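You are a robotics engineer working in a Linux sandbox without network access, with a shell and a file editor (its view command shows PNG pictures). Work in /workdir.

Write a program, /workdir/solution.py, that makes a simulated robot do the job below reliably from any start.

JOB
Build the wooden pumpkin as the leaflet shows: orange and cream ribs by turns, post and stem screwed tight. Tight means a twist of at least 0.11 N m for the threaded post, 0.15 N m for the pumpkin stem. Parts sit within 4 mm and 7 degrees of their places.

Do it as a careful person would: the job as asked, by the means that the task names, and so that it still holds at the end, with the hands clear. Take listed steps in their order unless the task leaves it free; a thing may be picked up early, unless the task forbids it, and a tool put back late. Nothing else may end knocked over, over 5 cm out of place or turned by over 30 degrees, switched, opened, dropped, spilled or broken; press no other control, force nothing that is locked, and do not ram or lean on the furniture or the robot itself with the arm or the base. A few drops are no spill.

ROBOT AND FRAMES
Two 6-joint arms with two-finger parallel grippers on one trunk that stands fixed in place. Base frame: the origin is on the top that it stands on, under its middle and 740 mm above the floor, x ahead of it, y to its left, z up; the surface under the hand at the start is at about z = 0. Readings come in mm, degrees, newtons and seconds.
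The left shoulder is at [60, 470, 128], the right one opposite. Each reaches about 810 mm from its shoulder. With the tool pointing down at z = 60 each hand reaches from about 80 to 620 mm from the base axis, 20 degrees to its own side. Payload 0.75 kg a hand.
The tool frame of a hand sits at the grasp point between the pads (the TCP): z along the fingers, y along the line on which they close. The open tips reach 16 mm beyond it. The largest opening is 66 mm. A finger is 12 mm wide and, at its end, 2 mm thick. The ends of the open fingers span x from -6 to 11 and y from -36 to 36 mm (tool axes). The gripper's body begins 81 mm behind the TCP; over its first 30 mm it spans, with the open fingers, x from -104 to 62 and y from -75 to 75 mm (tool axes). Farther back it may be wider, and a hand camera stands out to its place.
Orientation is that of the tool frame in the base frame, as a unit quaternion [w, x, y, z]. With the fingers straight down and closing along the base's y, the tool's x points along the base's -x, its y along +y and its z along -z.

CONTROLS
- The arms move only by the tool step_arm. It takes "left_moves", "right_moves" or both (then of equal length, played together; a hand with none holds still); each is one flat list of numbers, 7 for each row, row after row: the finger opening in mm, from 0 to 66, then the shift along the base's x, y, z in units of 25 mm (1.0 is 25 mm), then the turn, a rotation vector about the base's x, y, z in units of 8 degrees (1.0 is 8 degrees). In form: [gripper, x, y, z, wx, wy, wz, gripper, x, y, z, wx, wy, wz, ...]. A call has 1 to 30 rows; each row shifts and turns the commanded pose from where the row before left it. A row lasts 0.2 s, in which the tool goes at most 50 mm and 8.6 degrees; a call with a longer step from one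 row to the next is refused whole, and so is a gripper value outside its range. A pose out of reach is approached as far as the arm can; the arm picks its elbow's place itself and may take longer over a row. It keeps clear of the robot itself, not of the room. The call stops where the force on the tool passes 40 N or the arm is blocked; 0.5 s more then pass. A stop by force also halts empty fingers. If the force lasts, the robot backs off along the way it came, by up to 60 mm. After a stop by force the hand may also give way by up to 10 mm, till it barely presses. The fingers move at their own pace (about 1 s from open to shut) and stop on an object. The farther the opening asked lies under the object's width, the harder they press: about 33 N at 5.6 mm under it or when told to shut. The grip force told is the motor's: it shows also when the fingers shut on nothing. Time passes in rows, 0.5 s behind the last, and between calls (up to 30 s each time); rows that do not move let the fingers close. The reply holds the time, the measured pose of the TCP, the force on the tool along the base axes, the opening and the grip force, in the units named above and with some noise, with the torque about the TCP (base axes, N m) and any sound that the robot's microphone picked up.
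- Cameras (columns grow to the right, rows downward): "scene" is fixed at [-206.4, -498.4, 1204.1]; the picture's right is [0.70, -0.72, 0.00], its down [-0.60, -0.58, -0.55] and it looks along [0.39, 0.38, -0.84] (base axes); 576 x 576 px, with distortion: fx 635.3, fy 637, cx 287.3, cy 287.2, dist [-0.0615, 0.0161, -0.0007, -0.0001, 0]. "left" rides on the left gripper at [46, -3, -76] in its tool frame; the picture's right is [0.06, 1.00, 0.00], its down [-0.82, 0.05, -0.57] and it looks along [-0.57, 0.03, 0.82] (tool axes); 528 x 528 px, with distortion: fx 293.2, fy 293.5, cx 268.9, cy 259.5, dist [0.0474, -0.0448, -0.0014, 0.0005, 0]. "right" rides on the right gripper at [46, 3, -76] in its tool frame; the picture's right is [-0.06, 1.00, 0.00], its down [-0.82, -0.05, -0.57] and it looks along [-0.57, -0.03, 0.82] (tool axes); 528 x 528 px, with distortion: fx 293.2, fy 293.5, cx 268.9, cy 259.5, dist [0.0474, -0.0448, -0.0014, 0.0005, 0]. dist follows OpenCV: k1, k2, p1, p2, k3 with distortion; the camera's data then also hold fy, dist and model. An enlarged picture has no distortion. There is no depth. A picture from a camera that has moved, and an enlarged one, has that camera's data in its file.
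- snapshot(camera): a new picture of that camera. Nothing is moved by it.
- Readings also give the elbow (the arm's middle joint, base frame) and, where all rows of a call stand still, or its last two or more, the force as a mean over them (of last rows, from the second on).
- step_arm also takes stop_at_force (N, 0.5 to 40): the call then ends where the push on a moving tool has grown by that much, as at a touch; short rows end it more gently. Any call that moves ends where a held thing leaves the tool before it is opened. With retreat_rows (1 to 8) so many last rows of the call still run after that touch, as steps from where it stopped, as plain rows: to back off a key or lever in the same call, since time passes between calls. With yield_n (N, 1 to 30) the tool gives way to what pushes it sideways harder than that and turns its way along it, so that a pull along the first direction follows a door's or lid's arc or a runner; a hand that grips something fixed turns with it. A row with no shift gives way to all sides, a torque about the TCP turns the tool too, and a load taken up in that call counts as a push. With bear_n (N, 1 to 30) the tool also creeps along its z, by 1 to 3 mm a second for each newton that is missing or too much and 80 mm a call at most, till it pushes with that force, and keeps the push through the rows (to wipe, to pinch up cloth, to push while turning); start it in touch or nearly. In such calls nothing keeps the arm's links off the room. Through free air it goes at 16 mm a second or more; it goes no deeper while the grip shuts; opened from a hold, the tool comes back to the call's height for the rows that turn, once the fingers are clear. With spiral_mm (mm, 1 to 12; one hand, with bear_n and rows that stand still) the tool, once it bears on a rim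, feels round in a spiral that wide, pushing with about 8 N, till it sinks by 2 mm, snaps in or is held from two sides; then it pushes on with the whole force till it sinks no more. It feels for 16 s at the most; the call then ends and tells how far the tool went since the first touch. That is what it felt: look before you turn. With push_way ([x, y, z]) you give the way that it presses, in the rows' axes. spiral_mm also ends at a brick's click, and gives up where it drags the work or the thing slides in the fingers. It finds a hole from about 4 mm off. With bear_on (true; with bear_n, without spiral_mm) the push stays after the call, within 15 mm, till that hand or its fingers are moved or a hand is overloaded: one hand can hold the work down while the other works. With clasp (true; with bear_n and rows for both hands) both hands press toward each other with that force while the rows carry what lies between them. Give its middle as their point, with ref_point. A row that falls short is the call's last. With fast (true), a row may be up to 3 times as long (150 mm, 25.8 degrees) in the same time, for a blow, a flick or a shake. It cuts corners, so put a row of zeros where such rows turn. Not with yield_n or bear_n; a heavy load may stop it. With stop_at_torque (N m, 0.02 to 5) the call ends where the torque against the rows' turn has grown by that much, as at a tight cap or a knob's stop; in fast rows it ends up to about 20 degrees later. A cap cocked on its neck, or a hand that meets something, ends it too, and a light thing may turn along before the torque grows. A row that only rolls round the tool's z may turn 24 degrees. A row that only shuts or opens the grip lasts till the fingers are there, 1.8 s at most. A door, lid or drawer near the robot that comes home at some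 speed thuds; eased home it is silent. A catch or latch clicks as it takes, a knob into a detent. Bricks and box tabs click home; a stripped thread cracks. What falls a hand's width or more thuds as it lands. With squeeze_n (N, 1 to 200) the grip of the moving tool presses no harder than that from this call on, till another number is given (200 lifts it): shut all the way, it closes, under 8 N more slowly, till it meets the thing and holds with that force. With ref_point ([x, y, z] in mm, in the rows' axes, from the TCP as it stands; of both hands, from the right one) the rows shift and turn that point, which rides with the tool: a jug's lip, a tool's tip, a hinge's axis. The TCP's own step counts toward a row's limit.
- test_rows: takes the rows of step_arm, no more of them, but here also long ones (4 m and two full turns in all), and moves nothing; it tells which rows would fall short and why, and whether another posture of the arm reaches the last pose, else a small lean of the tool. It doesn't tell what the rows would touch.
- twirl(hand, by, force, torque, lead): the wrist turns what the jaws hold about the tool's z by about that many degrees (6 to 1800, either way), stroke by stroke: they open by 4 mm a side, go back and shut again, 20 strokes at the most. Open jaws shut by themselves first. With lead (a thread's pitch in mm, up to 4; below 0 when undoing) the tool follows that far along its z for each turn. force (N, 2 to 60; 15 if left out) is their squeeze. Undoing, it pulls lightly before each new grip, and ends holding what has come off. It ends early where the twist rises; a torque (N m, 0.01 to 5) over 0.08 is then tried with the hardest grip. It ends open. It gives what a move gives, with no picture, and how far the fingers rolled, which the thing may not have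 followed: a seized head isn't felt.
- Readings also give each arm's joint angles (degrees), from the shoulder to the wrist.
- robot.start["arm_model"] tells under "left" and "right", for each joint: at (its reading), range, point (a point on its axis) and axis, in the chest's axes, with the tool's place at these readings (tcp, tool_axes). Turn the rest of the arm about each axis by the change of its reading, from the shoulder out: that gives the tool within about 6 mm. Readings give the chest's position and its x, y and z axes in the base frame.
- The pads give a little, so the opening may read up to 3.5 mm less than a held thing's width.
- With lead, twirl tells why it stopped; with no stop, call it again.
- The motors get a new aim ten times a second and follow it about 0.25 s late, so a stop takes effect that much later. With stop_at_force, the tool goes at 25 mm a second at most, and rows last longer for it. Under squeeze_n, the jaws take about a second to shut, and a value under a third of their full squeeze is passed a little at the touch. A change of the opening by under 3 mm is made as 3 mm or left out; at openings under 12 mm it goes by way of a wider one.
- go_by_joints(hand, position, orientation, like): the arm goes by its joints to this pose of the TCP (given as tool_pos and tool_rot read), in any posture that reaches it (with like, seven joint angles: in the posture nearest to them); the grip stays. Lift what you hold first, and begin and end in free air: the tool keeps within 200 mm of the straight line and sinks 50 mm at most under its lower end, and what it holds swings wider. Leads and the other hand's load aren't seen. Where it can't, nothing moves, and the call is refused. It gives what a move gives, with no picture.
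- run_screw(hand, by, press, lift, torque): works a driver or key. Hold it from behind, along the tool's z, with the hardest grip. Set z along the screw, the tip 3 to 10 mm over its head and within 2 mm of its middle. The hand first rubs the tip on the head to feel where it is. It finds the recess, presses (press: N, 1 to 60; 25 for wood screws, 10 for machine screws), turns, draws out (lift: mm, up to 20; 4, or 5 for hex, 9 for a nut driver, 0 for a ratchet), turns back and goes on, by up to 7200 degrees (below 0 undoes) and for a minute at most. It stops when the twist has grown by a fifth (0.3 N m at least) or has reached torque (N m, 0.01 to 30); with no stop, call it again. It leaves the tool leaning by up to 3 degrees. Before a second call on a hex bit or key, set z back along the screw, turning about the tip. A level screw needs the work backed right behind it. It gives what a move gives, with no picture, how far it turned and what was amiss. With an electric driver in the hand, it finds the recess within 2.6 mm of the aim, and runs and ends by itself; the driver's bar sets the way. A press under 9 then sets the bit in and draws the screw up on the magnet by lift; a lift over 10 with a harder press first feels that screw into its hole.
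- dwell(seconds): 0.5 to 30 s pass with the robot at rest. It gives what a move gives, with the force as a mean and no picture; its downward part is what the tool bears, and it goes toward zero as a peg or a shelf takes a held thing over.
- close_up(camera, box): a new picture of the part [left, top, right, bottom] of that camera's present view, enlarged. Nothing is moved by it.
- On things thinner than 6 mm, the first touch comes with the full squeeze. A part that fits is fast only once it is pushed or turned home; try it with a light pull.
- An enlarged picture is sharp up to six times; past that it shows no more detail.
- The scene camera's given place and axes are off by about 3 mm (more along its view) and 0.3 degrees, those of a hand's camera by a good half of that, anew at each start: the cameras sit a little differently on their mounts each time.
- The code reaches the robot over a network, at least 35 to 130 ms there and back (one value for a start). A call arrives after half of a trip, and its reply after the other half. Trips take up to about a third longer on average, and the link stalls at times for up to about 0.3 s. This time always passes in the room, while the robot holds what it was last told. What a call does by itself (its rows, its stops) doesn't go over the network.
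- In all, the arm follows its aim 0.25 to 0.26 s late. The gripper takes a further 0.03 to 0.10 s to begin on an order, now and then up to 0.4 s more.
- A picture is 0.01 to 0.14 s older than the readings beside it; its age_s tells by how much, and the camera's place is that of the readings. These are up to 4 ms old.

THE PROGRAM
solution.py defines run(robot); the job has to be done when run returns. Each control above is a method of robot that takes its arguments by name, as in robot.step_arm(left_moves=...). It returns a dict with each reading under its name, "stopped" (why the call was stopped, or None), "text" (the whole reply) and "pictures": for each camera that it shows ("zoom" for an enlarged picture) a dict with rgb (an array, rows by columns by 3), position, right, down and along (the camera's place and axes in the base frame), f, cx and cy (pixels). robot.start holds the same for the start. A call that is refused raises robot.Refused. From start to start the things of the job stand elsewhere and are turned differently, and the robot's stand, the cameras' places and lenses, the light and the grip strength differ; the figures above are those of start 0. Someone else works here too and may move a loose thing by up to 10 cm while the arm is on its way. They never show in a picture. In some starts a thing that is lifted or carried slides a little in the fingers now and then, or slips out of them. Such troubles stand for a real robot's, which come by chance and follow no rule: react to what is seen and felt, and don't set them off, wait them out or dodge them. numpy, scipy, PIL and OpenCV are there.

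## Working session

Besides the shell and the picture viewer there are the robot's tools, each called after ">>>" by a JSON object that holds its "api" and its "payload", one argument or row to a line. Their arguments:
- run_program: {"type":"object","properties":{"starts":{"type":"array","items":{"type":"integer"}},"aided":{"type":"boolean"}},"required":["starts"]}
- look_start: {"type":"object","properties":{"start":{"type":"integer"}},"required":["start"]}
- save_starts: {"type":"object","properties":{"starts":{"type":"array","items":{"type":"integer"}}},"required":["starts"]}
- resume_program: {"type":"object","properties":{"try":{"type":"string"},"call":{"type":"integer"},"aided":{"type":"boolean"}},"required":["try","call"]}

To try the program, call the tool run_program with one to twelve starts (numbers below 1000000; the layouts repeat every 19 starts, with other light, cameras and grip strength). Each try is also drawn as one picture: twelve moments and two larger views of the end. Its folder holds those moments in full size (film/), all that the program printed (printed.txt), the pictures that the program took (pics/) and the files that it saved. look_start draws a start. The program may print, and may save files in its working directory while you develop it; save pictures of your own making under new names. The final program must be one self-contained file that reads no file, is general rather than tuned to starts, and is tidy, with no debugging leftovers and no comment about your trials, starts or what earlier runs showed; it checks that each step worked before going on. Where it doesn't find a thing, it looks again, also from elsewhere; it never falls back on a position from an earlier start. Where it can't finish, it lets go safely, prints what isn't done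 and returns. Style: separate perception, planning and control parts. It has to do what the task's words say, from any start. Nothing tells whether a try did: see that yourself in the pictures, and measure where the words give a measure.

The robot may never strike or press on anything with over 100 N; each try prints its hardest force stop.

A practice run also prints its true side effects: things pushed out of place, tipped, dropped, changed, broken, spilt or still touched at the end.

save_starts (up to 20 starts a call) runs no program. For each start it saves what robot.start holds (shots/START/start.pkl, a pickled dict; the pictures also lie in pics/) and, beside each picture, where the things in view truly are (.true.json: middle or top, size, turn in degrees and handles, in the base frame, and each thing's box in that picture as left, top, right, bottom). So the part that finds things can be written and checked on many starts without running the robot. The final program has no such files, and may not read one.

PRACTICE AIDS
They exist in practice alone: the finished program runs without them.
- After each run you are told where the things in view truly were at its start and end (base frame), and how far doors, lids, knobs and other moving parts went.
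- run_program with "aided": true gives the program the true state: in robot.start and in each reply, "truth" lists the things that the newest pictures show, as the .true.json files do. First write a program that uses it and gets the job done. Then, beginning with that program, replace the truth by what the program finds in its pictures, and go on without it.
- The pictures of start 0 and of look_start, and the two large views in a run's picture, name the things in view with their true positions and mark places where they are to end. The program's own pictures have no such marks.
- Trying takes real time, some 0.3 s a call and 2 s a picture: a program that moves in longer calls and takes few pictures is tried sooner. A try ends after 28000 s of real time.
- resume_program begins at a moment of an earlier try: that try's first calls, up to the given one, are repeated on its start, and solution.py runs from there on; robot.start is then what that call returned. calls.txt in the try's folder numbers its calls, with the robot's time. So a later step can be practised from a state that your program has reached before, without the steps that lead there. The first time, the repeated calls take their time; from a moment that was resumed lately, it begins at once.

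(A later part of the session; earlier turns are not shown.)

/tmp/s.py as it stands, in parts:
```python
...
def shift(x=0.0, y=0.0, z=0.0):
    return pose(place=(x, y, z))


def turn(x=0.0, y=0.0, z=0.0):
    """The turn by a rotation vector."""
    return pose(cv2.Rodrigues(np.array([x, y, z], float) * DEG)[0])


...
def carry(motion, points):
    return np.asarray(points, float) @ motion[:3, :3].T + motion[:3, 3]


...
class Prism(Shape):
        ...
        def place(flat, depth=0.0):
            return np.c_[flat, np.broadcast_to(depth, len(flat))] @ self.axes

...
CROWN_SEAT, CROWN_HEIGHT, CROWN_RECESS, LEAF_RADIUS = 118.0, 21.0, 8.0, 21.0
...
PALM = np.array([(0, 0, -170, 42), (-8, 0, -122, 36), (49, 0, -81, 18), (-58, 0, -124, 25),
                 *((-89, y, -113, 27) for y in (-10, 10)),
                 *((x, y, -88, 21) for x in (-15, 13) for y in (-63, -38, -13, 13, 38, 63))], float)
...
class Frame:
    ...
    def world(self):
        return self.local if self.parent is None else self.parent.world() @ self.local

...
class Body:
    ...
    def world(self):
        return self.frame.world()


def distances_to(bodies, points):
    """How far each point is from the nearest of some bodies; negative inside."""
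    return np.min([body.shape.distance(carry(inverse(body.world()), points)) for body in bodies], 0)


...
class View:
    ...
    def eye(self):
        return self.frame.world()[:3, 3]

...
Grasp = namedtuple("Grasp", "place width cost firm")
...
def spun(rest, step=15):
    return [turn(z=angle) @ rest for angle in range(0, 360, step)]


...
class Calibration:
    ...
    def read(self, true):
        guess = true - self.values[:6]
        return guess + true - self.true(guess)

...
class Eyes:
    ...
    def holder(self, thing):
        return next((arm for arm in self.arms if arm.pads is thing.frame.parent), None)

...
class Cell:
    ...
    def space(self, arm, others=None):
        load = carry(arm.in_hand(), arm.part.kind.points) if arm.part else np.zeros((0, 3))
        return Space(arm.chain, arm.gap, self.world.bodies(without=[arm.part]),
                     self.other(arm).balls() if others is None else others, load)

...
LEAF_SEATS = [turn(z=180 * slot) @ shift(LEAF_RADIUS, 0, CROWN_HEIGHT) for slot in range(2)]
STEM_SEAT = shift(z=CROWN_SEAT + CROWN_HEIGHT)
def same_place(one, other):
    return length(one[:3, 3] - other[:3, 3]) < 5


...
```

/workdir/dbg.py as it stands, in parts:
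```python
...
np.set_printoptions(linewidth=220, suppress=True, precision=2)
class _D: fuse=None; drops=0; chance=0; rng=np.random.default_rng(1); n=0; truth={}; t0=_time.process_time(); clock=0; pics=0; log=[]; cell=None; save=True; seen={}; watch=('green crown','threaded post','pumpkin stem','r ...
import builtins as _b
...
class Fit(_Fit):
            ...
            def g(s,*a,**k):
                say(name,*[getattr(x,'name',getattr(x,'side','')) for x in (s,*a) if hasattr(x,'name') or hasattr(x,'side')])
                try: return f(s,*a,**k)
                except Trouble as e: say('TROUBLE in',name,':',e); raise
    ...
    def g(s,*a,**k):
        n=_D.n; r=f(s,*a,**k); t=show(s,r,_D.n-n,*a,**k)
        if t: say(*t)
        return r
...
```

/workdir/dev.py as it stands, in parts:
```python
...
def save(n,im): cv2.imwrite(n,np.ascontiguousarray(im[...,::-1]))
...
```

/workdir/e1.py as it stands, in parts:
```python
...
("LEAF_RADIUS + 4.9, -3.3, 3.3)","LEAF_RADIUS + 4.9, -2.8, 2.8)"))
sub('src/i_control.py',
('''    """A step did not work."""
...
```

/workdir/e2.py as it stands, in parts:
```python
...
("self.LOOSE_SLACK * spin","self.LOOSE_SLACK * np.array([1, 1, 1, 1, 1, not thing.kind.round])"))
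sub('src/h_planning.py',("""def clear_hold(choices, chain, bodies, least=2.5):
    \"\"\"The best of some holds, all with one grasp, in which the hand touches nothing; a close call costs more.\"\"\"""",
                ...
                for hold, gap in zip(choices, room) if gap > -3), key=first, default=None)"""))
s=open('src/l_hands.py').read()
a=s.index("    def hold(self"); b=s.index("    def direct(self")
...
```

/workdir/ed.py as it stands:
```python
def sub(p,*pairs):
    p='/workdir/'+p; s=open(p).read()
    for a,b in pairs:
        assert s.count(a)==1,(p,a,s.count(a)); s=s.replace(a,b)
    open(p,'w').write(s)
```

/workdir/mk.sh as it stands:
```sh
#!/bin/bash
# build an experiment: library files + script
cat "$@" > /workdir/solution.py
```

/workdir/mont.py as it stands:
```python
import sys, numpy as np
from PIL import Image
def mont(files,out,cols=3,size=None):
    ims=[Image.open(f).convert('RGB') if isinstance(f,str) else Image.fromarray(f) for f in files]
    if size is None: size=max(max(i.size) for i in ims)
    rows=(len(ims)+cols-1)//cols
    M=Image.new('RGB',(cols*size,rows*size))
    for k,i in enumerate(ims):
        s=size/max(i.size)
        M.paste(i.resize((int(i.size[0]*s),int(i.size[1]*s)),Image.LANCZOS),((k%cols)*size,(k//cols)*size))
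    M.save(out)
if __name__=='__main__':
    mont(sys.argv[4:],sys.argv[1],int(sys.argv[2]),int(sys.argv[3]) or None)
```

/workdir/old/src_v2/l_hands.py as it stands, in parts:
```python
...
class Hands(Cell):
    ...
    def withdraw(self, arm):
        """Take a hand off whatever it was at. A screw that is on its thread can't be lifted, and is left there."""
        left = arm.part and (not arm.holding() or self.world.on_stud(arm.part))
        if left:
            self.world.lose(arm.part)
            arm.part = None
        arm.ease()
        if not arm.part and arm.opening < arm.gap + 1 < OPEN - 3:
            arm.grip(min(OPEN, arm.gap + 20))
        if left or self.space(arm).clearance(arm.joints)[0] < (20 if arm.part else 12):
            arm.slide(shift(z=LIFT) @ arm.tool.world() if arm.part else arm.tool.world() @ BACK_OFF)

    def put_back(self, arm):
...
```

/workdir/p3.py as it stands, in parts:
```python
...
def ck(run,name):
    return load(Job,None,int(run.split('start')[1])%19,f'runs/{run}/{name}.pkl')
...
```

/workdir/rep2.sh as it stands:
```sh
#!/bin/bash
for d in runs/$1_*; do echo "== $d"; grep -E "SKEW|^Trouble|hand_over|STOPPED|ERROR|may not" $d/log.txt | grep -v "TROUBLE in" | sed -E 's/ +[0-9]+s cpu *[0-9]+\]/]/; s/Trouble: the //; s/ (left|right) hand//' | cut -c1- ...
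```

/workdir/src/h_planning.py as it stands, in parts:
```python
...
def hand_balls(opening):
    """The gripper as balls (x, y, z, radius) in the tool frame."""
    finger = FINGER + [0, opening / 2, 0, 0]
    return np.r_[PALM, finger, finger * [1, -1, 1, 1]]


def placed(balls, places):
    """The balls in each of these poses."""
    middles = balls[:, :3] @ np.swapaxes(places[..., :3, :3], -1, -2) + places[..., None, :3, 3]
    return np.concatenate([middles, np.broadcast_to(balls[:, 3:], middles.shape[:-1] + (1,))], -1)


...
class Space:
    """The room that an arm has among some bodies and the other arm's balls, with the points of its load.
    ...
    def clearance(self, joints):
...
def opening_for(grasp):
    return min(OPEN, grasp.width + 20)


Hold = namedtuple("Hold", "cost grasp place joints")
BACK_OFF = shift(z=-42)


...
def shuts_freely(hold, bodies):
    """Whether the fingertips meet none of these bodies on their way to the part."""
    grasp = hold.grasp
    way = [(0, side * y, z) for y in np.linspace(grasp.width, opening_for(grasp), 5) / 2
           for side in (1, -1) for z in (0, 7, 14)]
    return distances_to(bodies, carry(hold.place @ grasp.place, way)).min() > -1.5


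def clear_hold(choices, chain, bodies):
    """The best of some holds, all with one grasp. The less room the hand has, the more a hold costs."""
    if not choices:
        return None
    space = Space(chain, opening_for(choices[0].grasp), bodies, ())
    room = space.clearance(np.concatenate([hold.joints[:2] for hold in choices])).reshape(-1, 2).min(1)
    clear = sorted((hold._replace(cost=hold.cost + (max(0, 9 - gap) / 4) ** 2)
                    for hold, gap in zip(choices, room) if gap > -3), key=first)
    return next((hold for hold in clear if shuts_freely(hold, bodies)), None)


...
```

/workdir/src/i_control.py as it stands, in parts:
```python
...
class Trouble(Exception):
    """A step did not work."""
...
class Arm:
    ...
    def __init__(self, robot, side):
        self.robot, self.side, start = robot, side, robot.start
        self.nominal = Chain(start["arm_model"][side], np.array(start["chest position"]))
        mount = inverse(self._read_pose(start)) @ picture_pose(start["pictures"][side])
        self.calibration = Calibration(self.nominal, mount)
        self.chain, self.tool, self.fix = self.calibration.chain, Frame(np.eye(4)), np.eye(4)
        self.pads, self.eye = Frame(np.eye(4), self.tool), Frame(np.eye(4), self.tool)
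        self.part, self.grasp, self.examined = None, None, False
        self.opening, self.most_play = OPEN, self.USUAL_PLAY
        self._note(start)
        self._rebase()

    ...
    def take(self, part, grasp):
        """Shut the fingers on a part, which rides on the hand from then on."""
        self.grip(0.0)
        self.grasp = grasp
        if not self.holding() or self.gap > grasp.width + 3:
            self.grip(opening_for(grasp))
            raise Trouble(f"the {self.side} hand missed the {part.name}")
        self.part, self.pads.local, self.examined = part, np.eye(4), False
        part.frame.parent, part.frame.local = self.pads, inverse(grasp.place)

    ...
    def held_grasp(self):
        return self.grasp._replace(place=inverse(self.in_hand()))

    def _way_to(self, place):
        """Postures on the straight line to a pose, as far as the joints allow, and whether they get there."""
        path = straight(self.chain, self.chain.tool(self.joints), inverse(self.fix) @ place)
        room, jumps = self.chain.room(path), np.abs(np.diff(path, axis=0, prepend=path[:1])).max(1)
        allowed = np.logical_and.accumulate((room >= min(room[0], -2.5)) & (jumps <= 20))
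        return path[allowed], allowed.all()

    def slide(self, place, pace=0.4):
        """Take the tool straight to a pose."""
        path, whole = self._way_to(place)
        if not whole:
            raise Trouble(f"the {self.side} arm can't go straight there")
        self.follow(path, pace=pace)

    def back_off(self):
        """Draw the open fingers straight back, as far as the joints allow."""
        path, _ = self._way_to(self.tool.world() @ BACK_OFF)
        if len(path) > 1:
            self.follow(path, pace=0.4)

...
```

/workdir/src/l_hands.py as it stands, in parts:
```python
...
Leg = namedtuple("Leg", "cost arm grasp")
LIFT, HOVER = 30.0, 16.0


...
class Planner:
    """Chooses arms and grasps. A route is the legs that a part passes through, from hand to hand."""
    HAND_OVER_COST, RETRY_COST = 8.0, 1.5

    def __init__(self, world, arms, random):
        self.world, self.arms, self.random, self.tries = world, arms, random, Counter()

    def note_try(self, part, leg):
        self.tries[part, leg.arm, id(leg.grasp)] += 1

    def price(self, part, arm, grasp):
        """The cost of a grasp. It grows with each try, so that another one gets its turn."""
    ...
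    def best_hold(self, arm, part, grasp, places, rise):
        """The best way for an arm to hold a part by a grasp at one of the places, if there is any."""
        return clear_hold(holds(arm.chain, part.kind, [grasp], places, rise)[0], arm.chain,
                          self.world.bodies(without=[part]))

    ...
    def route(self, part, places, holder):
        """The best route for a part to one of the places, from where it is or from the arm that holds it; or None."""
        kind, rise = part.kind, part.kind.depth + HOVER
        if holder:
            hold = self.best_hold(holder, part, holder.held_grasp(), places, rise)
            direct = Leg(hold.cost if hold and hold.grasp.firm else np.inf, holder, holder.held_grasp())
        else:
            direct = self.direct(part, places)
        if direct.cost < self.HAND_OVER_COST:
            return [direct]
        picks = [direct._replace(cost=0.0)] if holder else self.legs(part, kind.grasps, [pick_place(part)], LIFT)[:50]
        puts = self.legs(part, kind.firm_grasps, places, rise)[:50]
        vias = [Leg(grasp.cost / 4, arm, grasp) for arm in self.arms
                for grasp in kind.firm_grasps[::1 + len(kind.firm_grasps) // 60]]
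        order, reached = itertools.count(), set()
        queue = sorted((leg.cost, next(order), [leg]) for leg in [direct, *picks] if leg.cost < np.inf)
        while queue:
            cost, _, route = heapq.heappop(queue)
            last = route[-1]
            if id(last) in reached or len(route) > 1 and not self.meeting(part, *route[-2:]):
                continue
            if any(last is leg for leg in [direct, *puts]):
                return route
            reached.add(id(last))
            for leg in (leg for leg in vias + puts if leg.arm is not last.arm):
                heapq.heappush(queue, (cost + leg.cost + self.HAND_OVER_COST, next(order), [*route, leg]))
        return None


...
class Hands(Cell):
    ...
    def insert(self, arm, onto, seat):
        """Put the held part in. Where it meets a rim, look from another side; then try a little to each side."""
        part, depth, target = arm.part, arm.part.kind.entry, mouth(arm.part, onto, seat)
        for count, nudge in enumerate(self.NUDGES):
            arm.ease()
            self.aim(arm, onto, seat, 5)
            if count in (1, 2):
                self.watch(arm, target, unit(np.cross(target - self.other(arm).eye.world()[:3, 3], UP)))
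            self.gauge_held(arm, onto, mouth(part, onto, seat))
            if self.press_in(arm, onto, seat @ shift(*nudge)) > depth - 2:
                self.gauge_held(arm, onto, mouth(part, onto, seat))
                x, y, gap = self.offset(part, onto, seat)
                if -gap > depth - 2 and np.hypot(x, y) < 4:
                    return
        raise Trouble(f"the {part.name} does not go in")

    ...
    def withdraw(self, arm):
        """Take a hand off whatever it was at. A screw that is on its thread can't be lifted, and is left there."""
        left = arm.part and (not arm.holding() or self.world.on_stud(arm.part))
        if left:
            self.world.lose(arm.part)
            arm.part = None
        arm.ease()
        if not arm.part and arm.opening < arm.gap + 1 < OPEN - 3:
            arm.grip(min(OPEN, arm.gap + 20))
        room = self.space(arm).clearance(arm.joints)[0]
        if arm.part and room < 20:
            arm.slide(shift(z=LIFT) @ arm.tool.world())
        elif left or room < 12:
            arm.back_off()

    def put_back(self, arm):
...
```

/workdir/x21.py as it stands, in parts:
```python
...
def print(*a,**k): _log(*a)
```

```bash
cd /workdir && awk -F'[][]' '{split($2,a," "); if (a[1]>=1130 && a[1]<=1330) print}' runs/073_start1024/log.txt | grep -E "gauge|pressed|ROUTE|TROUBLE|examine|TRUE" | sed -E 's/ +[0-9]+s cpu *[0-9]+\]/]/; s/ +/ /g; s/\[0.\] //' | cut -c1-150 | head -32; echo; awk -F'[][]' '{split($2,a," "); if (a[1]>=755 && a[1]<=1030) print}' runs/073_start1019/log.txt | grep -E "gauge|pressed|ROUTE|TROUBLE|TRUE round" | sed -E 's/ +[0-9]+s cpu *[0-9]+\]/]/; s/ +/ /g; s/\[0.\] //; s/round pumpkin //' | cut -c1-130 | head -30
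```

```text
[1134] gauge [ 0.36 -0.81 -23.35] sup 0.95
[1134] ROUTE leaf [('right', 1.2, [20.0, 0.0, 35.0], 0)]
[1161] gauge [-17.93 11.81 46.09] sup 0.93 [ 7.4 -0.07 4.09 -0.56 -55.6 -0.04]
[1161] TROUBLE in hover : the leaf has turned in the right hand
[1161] TROUBLE in withdraw : the right arm can't go straight there
[1168] examine right
[1172] gauge [44.73 1.07 -6.25] sup 0.95 [ 7.81 -0.19 2.7 0.05 -56.19 0.47]
[1172] ROUTE leaf [('right', 2.4, [13.0, -0.0, 30.0], 56)]
[1177] gauge [ 3.32 -0.63 7.13] sup 0.94 [ 7.71 -0.15 3.19 0.01 -56.04 0.11]
[1182] gauge [-0.01 -0.25 15.91] sup 0.93 [ 7.7 -0.08 3.19 0.03 -55.98 -0.12]
[1188] gauge [-0.22 0.46 5.39] sup 0.95 [ 7.66 -0.04 3.25 0.05 -55.88 -0.28]
[1194] pressed -0.9 calls 6 [6.1, 10.1, 7.4] [0.31 0.62 0.43 0.09 0.09 0.29]
[1206] gauge [-0.16 0.27 4.3 ] sup 0.93 [ 7.71 -0.11 3.03 0.1 -56.01 0.09]
[1212] pressed -0.5 calls 6 [6.5, 9.1, 8.1] [0.31 0.61 0.42 0.08 0.07 0.28]
[1222] gauge [-0.18 0.65 4.8 ] sup 0.92 [ 7.68 -0.05 3.23 -0.02 -55.92 -0.23]
[1227] pressed -0.5 calls 5 [7.0, 7.9, 8.2] [0.33 0.61 0.44 0.09 0.1 0.3 ]
[1234] gauge [ 0.24 -0.14 4.84] sup 0.93 [ 7.69 -0.06 3.18 0.06 -55.9 -0.15]
[1239] pressed -0.9 calls 5 [5.1, 5.3, 5.6] [0.3 0.61 0.45 0.09 0.04 0.29]
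[1246] gauge [-0.18 -0.05 4.81] sup 0.94 [ 7.7 -0.04 3.14 -0.01 -55.87 -0.23]
[1251] pressed 0.5 calls 5 [5.3, 9.2, 7.9] [0.31 0.59 0.49 0.09 0.07 0.23]
[1261] gauge [-0.37 -0.17 4.45] sup 0.92 [ 7.69 -0.13 3.23 0.04 -55.9 0.07]
[1267] pressed 0.1 calls 6 [6.3, 8.7, 6.6] [0.31 0.63 0.31 0.11 0.03 0.27]
[1276] gauge [ 0.02 -0.3 5.46] sup 0.94 [ 7.66 -0.13 3.24 0.1 -55.91 0.07]
[1282] pressed -0.5 calls 6 [5.5, 7.7, 8.1] [0.33 0.66 0.4 0.11 0.08 0.27]
[1290] examine right
[1294] gauge [44.96 1. -6.51] sup 0.94 [ 7.52 -0.23 3.16 0.02 -56.07 0.49]
[1294] ROUTE leaf [('right', 2.0, [13.0, -0.0, 31.0], 56)]
[1299] gauge [0.88 0.02 2.66] sup 0.93 [ 7.55 -0.13 3.1 0.14 -56.19 0.17]
[1304] gauge [-0.16 -0.46 17.36] sup 0.93 [ 7.57 -0.09 2.98 -0.01 -56.12 -0.06]
[1310] gauge [-0.31 -0.13 4.81] sup 0.93 [ 7.52 -0.1 3.24 0.07 -55.97 -0.03]
[1316] pressed -0.3 calls 6 [5.0, 7.1, 7.8] [0.35 0.66 0.42 0.1 0.08 0.3 ]
[1326] gauge [-0.41 0.14 2.28] sup 0.93 [ 7.54 -0.04 3.23 -0.03 -55.98 -0.23]

[755] gauge [ 0.08 0.51 -16.04] sup 0.94
[755] ROUTE cream rib [('left', 2.1, [-8.0, 0.0, 117.0], 0)]
[784] gauge [42.52 -1.97 10.53] sup 0.30 [-28.14 0.4 10.18 -3.5 4.42 -0.13]
[784] TROUBLE in hover : the cream rib does not show in the left hand
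[785] TRUE base (217, -50, 19, -59, 0)
[803] gauge [ -7.94 -27.53 -144. ] sup 0.96 [-0.2 -0.25 13.67 0.49 8.47 0.69]
[803] ROUTE cream rib [('left', 0.0, [-6.0, -0.0, 130.0], 8), ('right', 1.1, [25.0, 0.0, 86.0], 70), ('left', 7.6, [-8.0, 0.0, 117
[811] gauge [ 60.77 -108.42 -83.57] sup 0.96 [ 0.05 -0.15 15.08 0.57 4.94 0.3 ]
[817] gauge [ 53.89 -52.1 -75.25] sup 0.93 [ 0.1 -0.17 14.82 0.62 4.93 0.3 ]
[822] gauge [ 52.5 -52.51 -74.7 ] sup 0.95 [-0.25 -0.17 15.01 0.62 5.22 0.3 ]
[839] gauge [ 48.42 -26.78 -90.27] sup 0.93 [-1.27 -0.12 2.39 -0.4 0.76 -0.1 ]
[845] gauge [ 48.68 -73.41 -97.8 ] sup 0.95 [ 1.36 -0.11 2.65 -0.41 -1.37 -0.08]
[851] gauge [ 49.09 -75.3 -97.65] sup 0.94 [ 1.4 -0.11 2.7 -0.41 -1.44 -0.07]
[871] gauge [ 0.87 -9.84 16.39] sup 0.94 [ 0.29 -0.07 1.36 -0.11 -3.02 0.11]
[876] gauge [-0.55 -0.63 16.17] sup 0.94 [ 0.73 -0.05 1.24 -0.08 -3.22 0.13]
[886] gauge [0.4 0.79 4.4 ] sup 0.96 [ 0.74 -0.04 1.31 -0.23 -3.14 -0.04]
[901] pressed 0.1 calls 15 [2.1, -10.4, 10.1] [0.29 0.69 0.52 0.16 0.2 0.36]
[913] gauge [ 1.17 -4.23 5.53] sup 0.93 [ 0.9 0. 1.21 -0.07 -4.87 -0.78]
[921] pressed -2.1 calls 8 [2.4, -10.8, 6.0] [0.31 0.67 0.55 0.16 0.14 0.33]
[930] gauge [-0.17 -0.94 4.54] sup 0.96 [ 1.1 0.01 0.94 -0.09 -5.26 -0.62]
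[937] TRUE base (217, -50, 19, -60, 0)
[943] pressed 0.6 calls 13 [2.2, -9.5, 12.5] [0.33 0.65 0.56 0.16 0.11 0.3 ]
[954] gauge [ 4.42 -7.44 4.29] sup 0.93 [ 1.82 0. 0.89 0.04 -9.35 -0.48]
[960] pressed 2.7 calls 6 [5.0, -12.8, 5.4] [0.34 0.67 0.55 0.15 0.09 0.25]
[969] gauge [ 0.71 -0.29 4.55] sup 0.93 [ 1.71 -0.04 1.01 -0.27 -9.46 -0.15]
[981] pressed 0.6 calls 12 [1.7, -10.8, 13.1] [0.38 0.69 0.52 0.14 0.07 0.23]
[993] gauge [ 6. -9.91 5.39] sup 0.94 [ 2.52 -0.09 0.94 -0.29 -14.77 0.09]
[1003] pressed 4.7 calls 10 [2.1, -10.7, 6.7] [0.4 0.71 0.46 0.18 0.05 0.19]
[1005] TRUE base (217, -50, 21, -59, 1)
[1007] TRUE base (221, -56, 22, -60, 2)
```

```bash
cd /workdir && python3 mont.py /tmp/m1.png 1 1300 $(ls runs/073_start1024/f1188_*.jpg | tail -1) >/dev/null; python3 - <<'EOF'
from PIL import Image
import glob
fs=[sorted(glob.glob(p))[-1] for p in ('runs/073_start1024/f1188_*.jpg','runs/073_start1019/f0784_*.jpg','runs/073_start1019/f0954_*.jpg')]
M=Image.new('RGB',(1200,1200))
for k,f in enumerate(fs): M.paste(Image.open(f).resize((1200,400)),(0,400*k))
M.save('/tmp/m1.png')
EOF
awk -F'[][]' '{split($2,a," "); if (a[1]>=756 && a[1]<=790) print}' runs/073_start1019/log.txt | grep -vE "  fit|rims|confirm" | cut -c1-110 | head
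```

```text
[769  1034s cpu  70]    took 5.0 33.1
[778  1041s cpu  70]    RISEN long rack False [0.8 0.3] [0.91 0.01]
[778  1041s cpu  70] hover left base
[784  1052s cpu  76]    gauge [42.52 -1.97 10.53] [0.] sup 0.30 [-28.14   0.4   10.18  -3.5    4.42  -0.13]
[784  1052s cpu  76] TROUBLE in hover : the cream rib does not show in the left hand
[784  1052s cpu  76] recover
[784  1052s cpu  76] withdraw left
[785  1059s cpu  76]       TRUE round pumpkin base (217, -50, 19, -59, 0)
[785  1059s cpu  76]       TRUE threaded post (217, -50, 99, -22, 0)
[785  1059s cpu  76] withdraw right
```

View /tmp/m1.png

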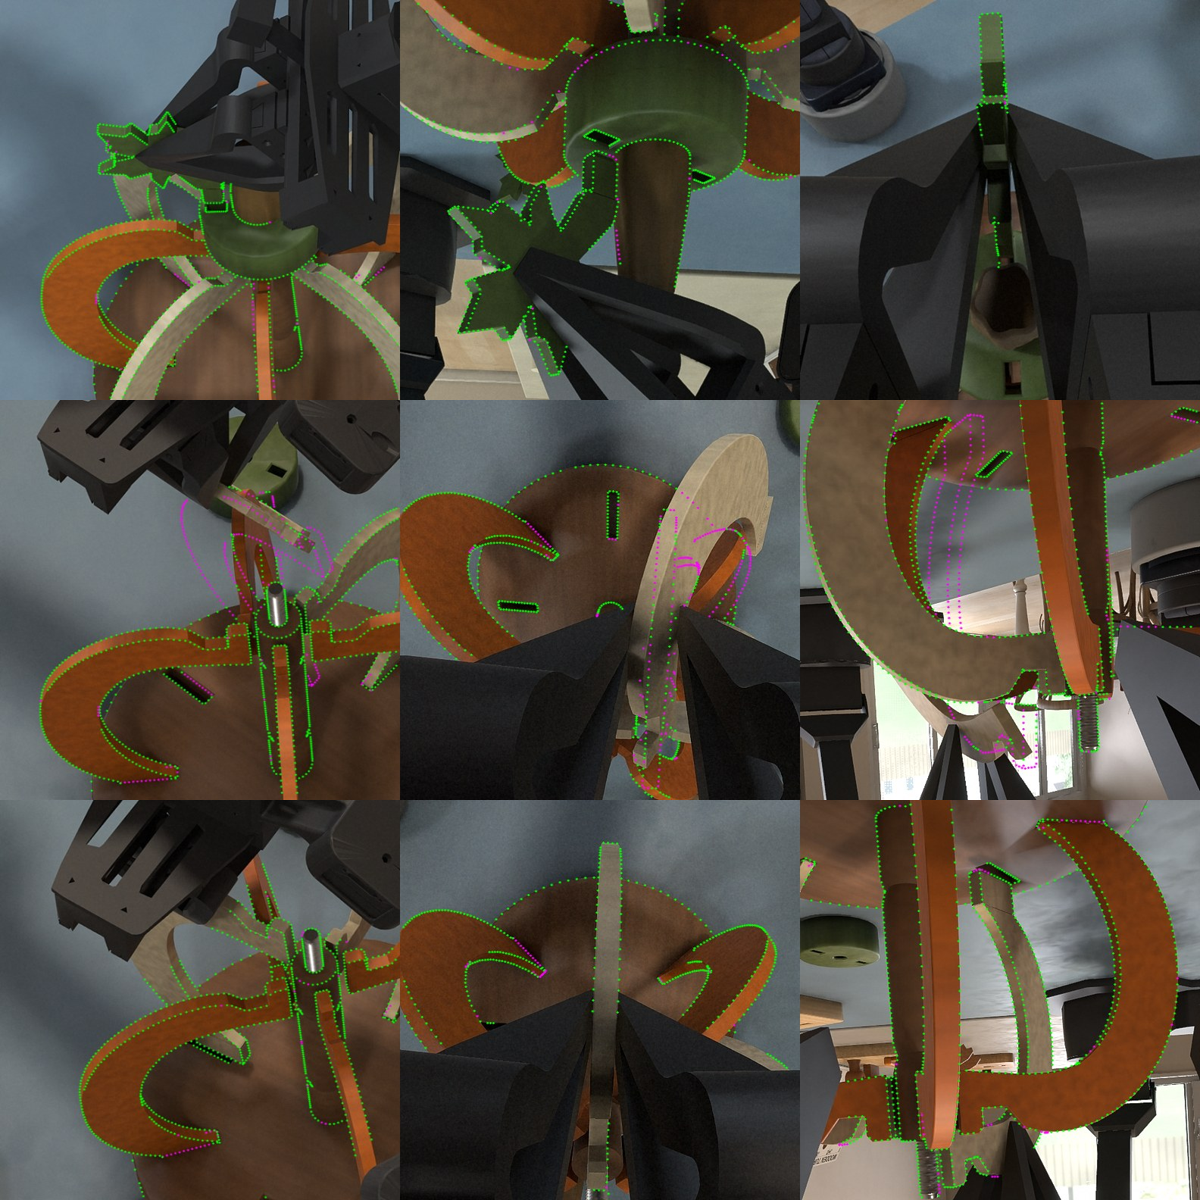

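```bash
cd /workdir && python3 - <<'EOF'
from ed import sub
sub('src/h_planning.py',
('''    space = Space(chain, opening_for(choices[0].grasp), bodies, ())
    room = space.clearance(np.concatenate([hold.joints[:2] for hold in choices])).reshape(-1, 2).min(1)
    clear = sorted((hold._replace(cost=hold.cost + (max(0, 9 - gap) / 4) ** 2)
                    for hold, gap in zip(choices, room) if gap > -3), key=first)
    return next((hold for hold in clear if shuts_freely(hold, bodies)), None)
''','''    space = Space(chain, opening_for(choices[0].grasp), bodies, ())
    room = space.clearance(np.concatenate([hold.joints[:2] for hold in choices])).reshape(-1, 2).min(1)
    clear = sorted((hold._replace(cost=hold.cost + (max(0, 9 - gap) / 4) ** 2)
                    for hold, gap in zip(choices, room) if gap > -3), key=first)
    return next((hold for hold in clear if shuts_freely(hold, bodies)), None)
'''),
('''    """Whether the fingertips meet none of these bodies on their way to the part."""
    grasp = hold.grasp
    way = [(0, side * y, z) for y in np.linspace(grasp.width, opening_for(grasp), 5) / 2
           for side in (1, -1) for z in (0, 7, 14)]
    return distances_to(bodies, carry(hold.place @ grasp.place, way)).min() > -1.5
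''','''    """Whether the fingertips meet none of these bodies on their way to the part, nor the fingers once they are shut."""
    grasp, tool = hold.grasp, hold.place @ hold.grasp.place
    way = [(0, side * y, z) for y in np.linspace(grasp.width, opening_for(grasp), 5) / 2
           for side in (1, -1) for z in (0, 7, 14)]
    shut = placed(hand_balls(grasp.width)[len(PALM):], tool)
    return (distances_to(bodies, carry(tool, way)).min() > -1.5
            and (distances_to(bodies, shut[:, :3]) - shut[:, 3]).min() > -2)
'''),
("BACK_OFF = shift(z=-42)\n","BACK_OFF, LIFT, HOVER = shift(z=-42), 30.0, 16.0\n"))
sub('src/l_hands.py',
("LIFT, HOVER = 30.0, 16.0\n",""),
("    HAND_OVER_COST, RETRY_COST = 8.0, 1.5\n","    HAND_OVER_COST, RETRY_COST, SAME_HOLD_COST = 8.0, 1.5, 10.0\n"),
('''            direct = Leg(hold.cost if hold and hold.grasp.firm else np.inf, holder, holder.held_grasp())
''','''            cost = hold.cost + self.SAME_HOLD_COST * holder.failures if hold and hold.grasp.firm else np.inf
            direct = Leg(cost, holder, holder.held_grasp())
'''),
('''        raise Trouble(f"the {part.name} does not go in")''','''        arm.failures += 1
        raise Trouble(f"the {part.name} does not go in")'''),
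('''        room = self.space(arm).clearance(arm.joints)[0]
        if arm.part and room < 20:
            arm.slide(shift(z=LIFT) @ arm.tool.world())
        elif left or room < 12:
            arm.back_off()
''','''        if left or self.space(arm).clearance(arm.joints)[0] < (20 if arm.part else 12):
            arm.back_off()
'''))
sub('src/i_control.py',
('''        """Draw the open fingers straight back, as far as the joints allow."""
        path, _ = self._way_to(self.tool.world() @ BACK_OFF)
''','''        """Lift what is held, or draw the open fingers straight back, as far as the joints allow."""
        path, _ = self._way_to(shift(z=LIFT) @ self.tool.world() if self.part else self.tool.world() @ BACK_OFF)
'''),
("        self.part, self.grasp, self.examined = None, None, False\n","        self.part, self.grasp, self.examined, self.failures = None, None, False, 0\n"),
("        self.part, self.pads.local, self.examined = part, np.eye(4), False\n","        self.part, self.pads.local, self.examined, self.failures = part, np.eye(4), False, 0\n"))
EOF
cat > p24.py <<'EOF'
exec(open('p3.py').read().split("def limit")[0])
import multiprocessing as mp
new=shuts_freely
def old(hold,bodies):
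    grasp = hold.grasp
    way = [(0, side * y, z) for y in np.linspace(grasp.width, opening_for(grasp), 5) / 2 for side in (1, -1) for z in (0, 7, 14)]
    return distances_to(bodies, carry(hold.place @ grasp.place, way)).min() > -1.5
def job(a):
    global shuts_freely
    run,k=a
    try: c=ck(run,'s%02d'%k)
    except FileNotFoundError: return []
    w=c.world; out=[]
    if k==0: parts=[(w.post,[w.base.world()])]
    elif k<9: parts=[(r,[w.base.world()@c.shares[r]]) for r in w.ribs if r not in w.mounted and r in c.shares][:2]
    elif k==9: parts=[(w.crown,spun(w.post.world()@shift(z=CROWN_SEAT),90))]
    elif k==10: parts=[(w.stem,[w.post.world()@STEM_SEAT])]
    else: parts=[(l,[w.crown.world()@s for s in LEAF_SEATS if not any(same_place(s,w.mounted[o]) for o in w.leaves if o in w.mounted)]) for l in w.leaves if l not in w.mounted][:1]
    for p,places in parts:
        r=[]
        for f in (old,new):
            shuts_freely=f; r.append(round(float(c.planner.direct(p,places).cost),1))
        out.append((run,k,p.name,*r))
    return out
if __name__=='__main__':
    runs=[d.split('/')[1] for d in sorted(glob.glob('runs/05[3-9]_*')+glob.glob('runs/06[6-8]_*')+glob.glob('runs/07[23]_*')) if glob.glob(d+'/s00.pkl')]
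    with mp.Pool() as p: res=sum(p.map(job,[(r,k) for r in runs for k in (0,3,6,8,9,10,12,13)]),[])
    print(len(runs),len(res),[r for r in res if r[3]!=r[4]])
    c=ck('073_start1024','s12'); w=c.world; leaf=w.leaves[0]; g=Grasp(shift(13,0,30)@turn(y=180-56),6,0,True)
    for f in (old,new):
        shuts_freely=f; print([[c.planner.best_hold(a,leaf,g._replace(place=g.place@turn(z=z)),[w.crown.world()@s for s in LEAF_SEATS],28) is not None for z in (0,180)] for a in c.arms])
EOF
export OMP_NUM_THREADS=1 OPENBLAS_NUM_THREADS=1; time python3 p24.py; cat src/*.py > /tmp/s.py; awk 'length>120' /tmp/s.py; python3 lint.py /tmp/s.py
```

```text
13 129 []
[[False, False], [True, True]]
[[False, False], [False, False]]
unused run 2632
undefined set()
real	0m8.750s
user	0m14.918s
sys	0m0.600s
```

```bash
cd /workdir && ./mk.sh src/[a-y]_*.py dbg.py x21.py; python3 -c "import ast;ast.parse(open('solution.py').read())"
```

```text
(no output)
```

>>> {"api": "run_program", "payload": {
  "starts": [1024,1010,1014,1017,1021],
  "aided": true
}}

```text
start 1024: the program ran to its end; ended at 1764 s after 1323 calls; force stops 0; side effects: none; picture: runs/074_start1024/film.png
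truly, at the start (base frame, mm): round pumpkin base middle [258.0, -1.0, 19.0], turned -123.0 degrees; orange rib middle [484.0, 471.0, 78.0], turned 174.0 degrees; cream rib middle [475.0, 383.0, 78.0], turned 174.0 degrees; orange rib middle [480.0, 427.0, 78.0], turned 174.0 degrees; cream rib middle [506.0, -329.0, 78.0], turned -157.0 degrees; orange rib middle [489.0, -289.0, 78.0], turned -157.0 degrees; cream rib middle [471.0, 339.0, 78.0], turned 174.0 degrees; orange rib middle [523.0, -370.0, 78.0], turned -157.0 degrees; cream rib middle [540.0, -411.0, 78.0], turned -157.0 degrees; green crown middle [318.0, 236.0, 11.0], turned -111.0 degrees; wooden leaf middle [181.0, -233.0, 43.0], turned -149.0 degrees; wooden leaf middle [204.0, -271.0, 43.0], turned -149.0 degrees; threaded post middle [460.0, 296.0, 81.0], turned 84.0 degrees; pumpkin stem middle [345.0, -178.0, 22.0], turned 95.0 degrees; short rib rack middle [508.0, -352.0, 11.0], turned -67.0 degrees; long rib rack middle [469.0, 384.0, 11.0], turned -96.0 degrees
truly, at the end (base frame, mm): round pumpkin base middle [253.0, 2.0, 19.0], turned -127.0 degrees; orange rib middle [202.0, 41.0, 80.0], turned 143.0 degrees; cream rib middle [316.0, 11.0, 80.0], turned 8.0 degrees; orange rib middle [293.0, 52.0, 80.0], turned 53.0 degrees; cream rib middle [190.0, -7.0, 80.0], turned -172.0 degrees; orange rib middle [302.0, -38.0, 80.0], turned -37.0 degrees; cream rib middle [244.0, 65.0, 80.0], turned 98.0 degrees; orange rib middle [215.0, -48.0, 80.0], turned -127.0 degrees; cream rib middle [262.0, -60.0, 80.0], turned -82.0 degrees; green crown middle [253.0, 3.0, 153.0], turned -38.0 degrees; wooden leaf middle [218.0, 30.0, 184.0], turned 142.0 degrees; wooden leaf middle [287.0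, -24.0, 185.0], turned -39.0 degrees; threaded post middle [253.0, 2.0, 99.0], turned 177.0 degrees; pumpkin stem middle [253.0, 2.0, 186.0], turned 100.0 degrees; leaf pane middle [330.0, -889.0, 66.0], turned 0.0 degrees; leaf pane middle [330.0, -937.0, 66.0], turned 0.0 degrees
BUILT

start 1010: the program ran to its end; ended at 1864 s after 1411 calls; force stops 0; side effects: none; picture: runs/074_start1010/film.png
truly, at the start (base frame, mm): round pumpkin base middle [241.0, -21.0, 19.0], turned -103.0 degrees; orange rib middle [259.0, 379.0, 78.0], turned -144.0 degrees; cream rib middle [311.0, 307.0, 78.0], turned -144.0 degrees; orange rib middle [285.0, 343.0, 78.0], turned -144.0 degrees; cream rib middle [372.0, -285.0, 78.0], turned 173.0 degrees; orange rib middle [378.0, -242.0, 78.0], turned 173.0 degrees; cream rib middle [337.0, 272.0, 78.0], turned -144.0 degrees; orange rib middle [367.0, -329.0, 78.0], turned 173.0 degrees; cream rib middle [361.0, -373.0, 78.0], turned 173.0 degrees; green crown middle [250.0, 140.0, 11.0], turned -90.0 degrees; wooden leaf middle [192.0, -281.0, 43.0], turned -172.0 degrees; wooden leaf middle [198.0, -324.0, 43.0], turned -172.0 degrees; threaded post middle [357.0, 232.0, 81.0], turned 126.0 degrees; pumpkin stem middle [209.0, -186.0, 22.0], turned 104.0 degrees; short rib rack middle [363.0, -306.0, 11.0], turned -97.0 degrees; leaf block middle [218.0, -299.0, 11.0], turned -82.0 degrees
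truly, at the end (base frame, mm): round pumpkin base middle [244.0, -24.0, 19.0], turned -105.0 degrees; orange rib middle [213.0, 31.0, 80.0], turned 120.0 degrees; cream rib middle [183.0, -7.0, 80.0], turned 165.0 degrees; orange rib middle [299.0, 7.0, 80.0], turned 29.0 degrees; cream rib middle [228.0, -85.0, 80.0], turned -105.0 degrees; orange rib middle [189.0, -55.0, 80.0], turned -151.0 degrees; cream rib middle [261.0, 37.0, 80.0], turned 75.0 degrees; orange rib middle [276.0, -79.0, 80.0], turned -60.0 degrees; cream rib middle [305.0, -43.0, 80.0], turned -15.0 degrees; green crown middle [245.0, -23.0, 153.0], turned 120.0 degrees; wooden leaf middle [223.0, 15.0, 184.0], turned 120.0 degrees; wooden leaf middle [267.0, -61.0, 184.0], turned -60.0 degrees; threaded post middle [244.0, -24.0, 99.0], turned 180.0 degrees; pumpkin stem middle [244.0, -24.0, 186.0], turned 100.0 degrees; leaf block middle [217.0, -299.0, 11.0], turned -81.0 degrees; short rib rack middle [361.0, -307.0, 11.0], turned -98.0 degrees
BUILT

start 1014: the program ran to its end; ended at 2104 s after 1549 calls; force stops 0; side effects: none; picture: runs/074_start1014/film.png
truly, at the start (base frame, mm): round pumpkin base middle [259.0, -73.0, 19.0], turned -82.0 degrees; orange rib middle [352.0, 451.0, 78.0], turned 178.0 degrees; cream rib middle [348.0, 363.0, 78.0], turned 178.0 degrees; orange rib middle [350.0, 407.0, 78.0], turned 178.0 degrees; cream rib middle [477.0, -283.0, 78.0], turned -151.0 degrees; orange rib middle [455.0, -244.0, 78.0], turned -151.0 degrees; cream rib middle [346.0, 319.0, 78.0], turned 178.0 degrees; orange rib middle [498.0, -321.0, 78.0], turned -151.0 degrees; cream rib middle [520.0, -360.0, 78.0], turned -151.0 degrees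; green crown middle [154.0, 123.0, 11.0], turned -98.0 degrees; wooden leaf middle [245.0, -310.0, 43.0], turned -177.0 degrees; wooden leaf middle [248.0, -354.0, 43.0], turned -177.0 degrees; threaded post middle [338.0, 276.0, 81.0], turned 88.0 degrees; pumpkin stem middle [102.0, -202.0, 22.0], turned 74.0 degrees; long rib rack middle [341.0, 364.0, 11.0], turned -92.0 degrees; short rib rack middle [482.0, -305.0, 11.0], turned -61.0 degrees
truly, at the end (base frame, mm): round pumpkin base middle [261.0, -73.0, 19.0], turned -81.0 degrees; orange rib middle [270.0, -135.0, 80.0], turned -81.0 degrees; cream rib middle [208.0, -37.0, 80.0], turned 144.0 degrees; orange rib middle [251.0, -10.0, 80.0], turned 98.0 degrees; cream rib middle [223.0, -124.0, 80.0], turned -126.0 degrees; orange rib middle [198.0, -82.0, 80.0], turned -171.0 degrees; cream rib middle [298.0, -22.0, 80.0], turned 53.0 degrees; orange rib middle [323.0, -63.0, 80.0], turned 9.0 degrees; cream rib middle [310.0, -112.0, 80.0], turned -36.0 degrees; green crown middle [261.0, -72.0, 153.0], turned 8.0 degrees; wooden leaf middle [305.0, -67.0, 184.0], turned 7.0 degrees; wooden leaf middle [217.0, -78.0, 184.0], turned -172.0 degrees; threaded post middle [261.0, -73.0, 99.0], turned -50.0 degrees; pumpkin stem middle [261.0, -73.0, 186.0], turned 69.0 degrees; leaf block middle [269.0, -330.0, 11.0], turned -87.0 degrees
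BUILT

start 1017: the program ran to its end; ended at 2637 s after 2130 calls; force stops 0; side effects: none; picture: runs/074_start1017/film.png
truly, at the start (base frame, mm): round pumpkin base middle [249.0, -43.0, 19.0], turned -65.0 degrees; orange rib middle [366.0, 402.0, 78.0], turned -144.0 degrees; cream rib middle [418.0, 331.0, 78.0], turned -144.0 degrees; orange rib middle [392.0, 367.0, 78.0], turned -144.0 degrees; cream rib middle [477.0, -382.0, 78.0], turned 153.0 degrees; orange rib middle [497.0, -343.0, 78.0], turned 153.0 degrees; cream rib middle [444.0, 295.0, 78.0], turned -144.0 degrees; orange rib middle [458.0, -421.0, 78.0], turned 153.0 degrees; cream rib middle [438.0, -461.0, 78.0], turned 153.0 degrees; green crown middle [170.0, 175.0, 11.0], turned -90.0 degrees; wooden leaf middle [177.0, -318.0, 43.0], turned -143.0 degrees; wooden leaf middle [203.0, -353.0, 43.0], turned -143.0 degrees; threaded post middle [464.0, 256.0, 81.0], turned 126.0 degrees; pumpkin stem middle [349.0, -212.0, 22.0], turned 97.0 degrees; short rib rack middle [462.0, -399.0, 11.0], turned -117.0 degrees; long rib rack middle [412.0, 327.0, 11.0], turned -54.0 degrees
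truly, at the end (base frame, mm): round pumpkin base middle [268.0, -76.0, 19.0], turned -65.0 degrees; orange rib middle [208.0, -54.0, 80.0], turned 160.0 degrees; cream rib middle [326.0, -52.0, 80.0], turned 25.0 degrees; orange rib middle [290.0, -17.0, 80.0], turned 70.0 degrees; cream rib middle [292.0, -134.0, 80.0], turned -65.0 degrees; orange rib middle [246.0, -135.0, 80.0], turned -110.0 degrees; cream rib middle [241.0, -19.0, 80.0], turned 115.0 degrees; orange rib middle [327.0, -98.0, 80.0], turned -20.0 degrees; cream rib middle [210.0, -103.0, 80.0], turned -156.0 degrees; green crown middle [268.0, -76.0, 153.0], turned -20.0 degrees; wooden leaf middle [226.0, -62.0, 184.0], turned 160.0 degrees; wooden leaf middle [309.0, -92.0, 184.0], turned -20.0 degrees; threaded post middle [268.0, -76.0, 99.0], turned -61.0 degrees; pumpkin stem middle [268.0, -76.0, 186.0], turned 99.0 degrees; leaf pane middle [280.0, -939.0, 66.0], turned 0.0 degrees; leaf pane middle [280.0, -987.0, 66.0], turned 0.0 degrees
BUILT

start 1021: the program ran to its end; ended at 2030 s after 1493 calls; force stops 0; side effects: none; picture: runs/074_start1021/film.png
truly, at the start (base frame, mm): round pumpkin base middle [191.0, -55.0, 19.0], turned -65.0 degrees; orange rib middle [418.0, 409.0, 78.0], turned 149.0 degrees; cream rib middle [373.0, 334.0, 78.0], turned 149.0 degrees; orange rib middle [396.0, 372.0, 78.0], turned 149.0 degrees; cream rib middle [517.0, -235.0, 78.0], turned -175.0 degrees; orange rib middle [513.0, -192.0, 78.0], turned -175.0 degrees; cream rib middle [351.0, 296.0, 78.0], turned 149.0 degrees; orange rib middle [521.0, -279.0, 78.0], turned -175.0 degrees; cream rib middle [525.0, -323.0, 78.0], turned -175.0 degrees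; green crown middle [244.0, 136.0, 11.0], turned -98.0 degrees; wooden leaf middle [151.0, -233.0, 43.0], turned 169.0 degrees; wooden leaf middle [142.0, -276.0, 43.0], turned 169.0 degrees; threaded post middle [322.0, 262.0, 81.0], turned 59.0 degrees; pumpkin stem middle [240.0, -229.0, 22.0], turned 103.0 degrees; short rib rack middle [512.0, -258.0, 11.0], turned -85.0 degrees; long rib rack middle [368.0, 337.0, 11.0], turned -121.0 degrees
truly, at the end (base frame, mm): round pumpkin base middle [193.0, -56.0, 19.0], turned -67.0 degrees; orange rib middle [217.0, 3.0, 80.0], turned 68.0 degrees; cream rib middle [135.0, -81.0, 80.0], turned -157.0 degrees; orange rib middle [134.0, -32.0, 80.0], turned 159.0 degrees; cream rib middle [252.0, -30.0, 80.0], turned 23.0 degrees; orange rib middle [252.0, -79.0, 80.0], turned -22.0 degrees; cream rib middle [168.0, 2.0, 80.0], turned 114.0 degrees; orange rib middle [170.0, -114.0, 80.0], turned -112.0 degrees; cream rib middle [219.0, -114.0, 80.0], turned -67.0 degrees; green crown middle [193.0, -55.0, 153.0], turned 159.0 degrees; wooden leaf middle [234.0, -71.0, 184.0], turned -21.0 degrees; wooden leaf middle [151.0, -40.0, 184.0], turned 159.0 degrees; threaded post middle [193.0, -56.0, 99.0], turned 159.0 degrees; pumpkin stem middle [193.0, -56.0, 186.0], turned -170.0 degrees; leaf pane middle [280.0, -939.0, 66.0], turned 0.0 degrees; leaf pane middle [280.0, -987.0, 66.0], turned 0.0 degrees
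BUILT
```

```bash
cd /workdir && ./rep2.sh 074
```

```text
== runs/074_start1010
[ 51] SKEW post -10 -4;[386] SKEW orange rib 20 -1;orange rib has turned in the.;[433] hand_over orange rib;[464] hand_over orange rib;[647] SKEW cream rib -27 -3;cream rib has turned in the.;[726] SKEW cream rib -30 -5;cream rib has turned in the.;[932] SKEW stem -10 -4;[1187] SKEW leaf 42 -3;leaf has turned in the.;[1275] SKEW leaf 32 -2;leaf has turned in the.;[1316] hand_over leaf;[1341] hand_over leaf;
== runs/074_start1014
[ 53] SKEW post -18 -5;post has turned in the.;[440] SKEW orange rib -13 -2;[508] SKEW orange rib -14 -6;[585] SKEW cream rib 15 -2;cream rib has turned in the.;[628] hand_over cream rib;[654] hand_over cream rib;[721] SKEW cream rib 22 -1;cream rib has turned in the.;[760] hand_over cream rib;[785] hand_over cream rib;[1280] SKEW leaf -38 -5;leaf has turned in the.;[1319] hand_over leaf;[1347] hand_over leaf;[1417] SKEW leaf 36 -1;leaf has turned in the.;[1455] hand_over leaf;[1478] hand_over leaf;
== runs/074_start1017
[ 51] SKEW post -18 -2;post has turned in the.;[427] SKEW orange rib -30 -6;orange rib has turned in the.;[729] SKEW cream rib 29 -4;cream rib does not show in the.;cream rib does not go in.;left arm can't go straight there.;[1064] hand_over cream rib;[1088] hand_over cream rib;cream rib does not go in.;[1327] hand_over cream rib;[1358] hand_over cream rib;[1525] SKEW cream rib -34 -3;cream rib has turned in the.;[1562] hand_over cream rib;[1588] hand_over cream rib;[1644] SKEW crown 9 0;crown is not where it was.;[1959] SKEW leaf 39 -4;leaf has turned in the.;[2042] SKEW leaf 33 -5;leaf has turned in the.;
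== runs/074_start1021
[389] SKEW orange rib -16 -5;left arm can't go straight there.;[430] hand_over orange rib;[459] hand_over orange rib;[537] SKEW orange rib -26 -3;orange rib has turned in the.;[613] SKEW orange rib -25 -2;orange rib has turned in the.;[999] SKEW stem -31 -1;stem has turned in the.;[1244] SKEW leaf 32 -2;leaf has turned in the.;[1279] hand_over leaf;[1303] hand_over leaf;[1371] SKEW leaf 36 -1;leaf has turned in the.;[1407] hand_over leaf;[1430] hand_over leaf;
== runs/074_start1024
[ 49] SKEW post 14 -5;post does not show in the.;[812] SKEW stem -17 -6;stem has turned in the.;[1092] SKEW leaf 30 -2;leaf has turned in the.;[1178] SKEW leaf 45 -5;leaf has turned in the.;[1216] hand_over leaf;[1239] hand_over leaf;
```

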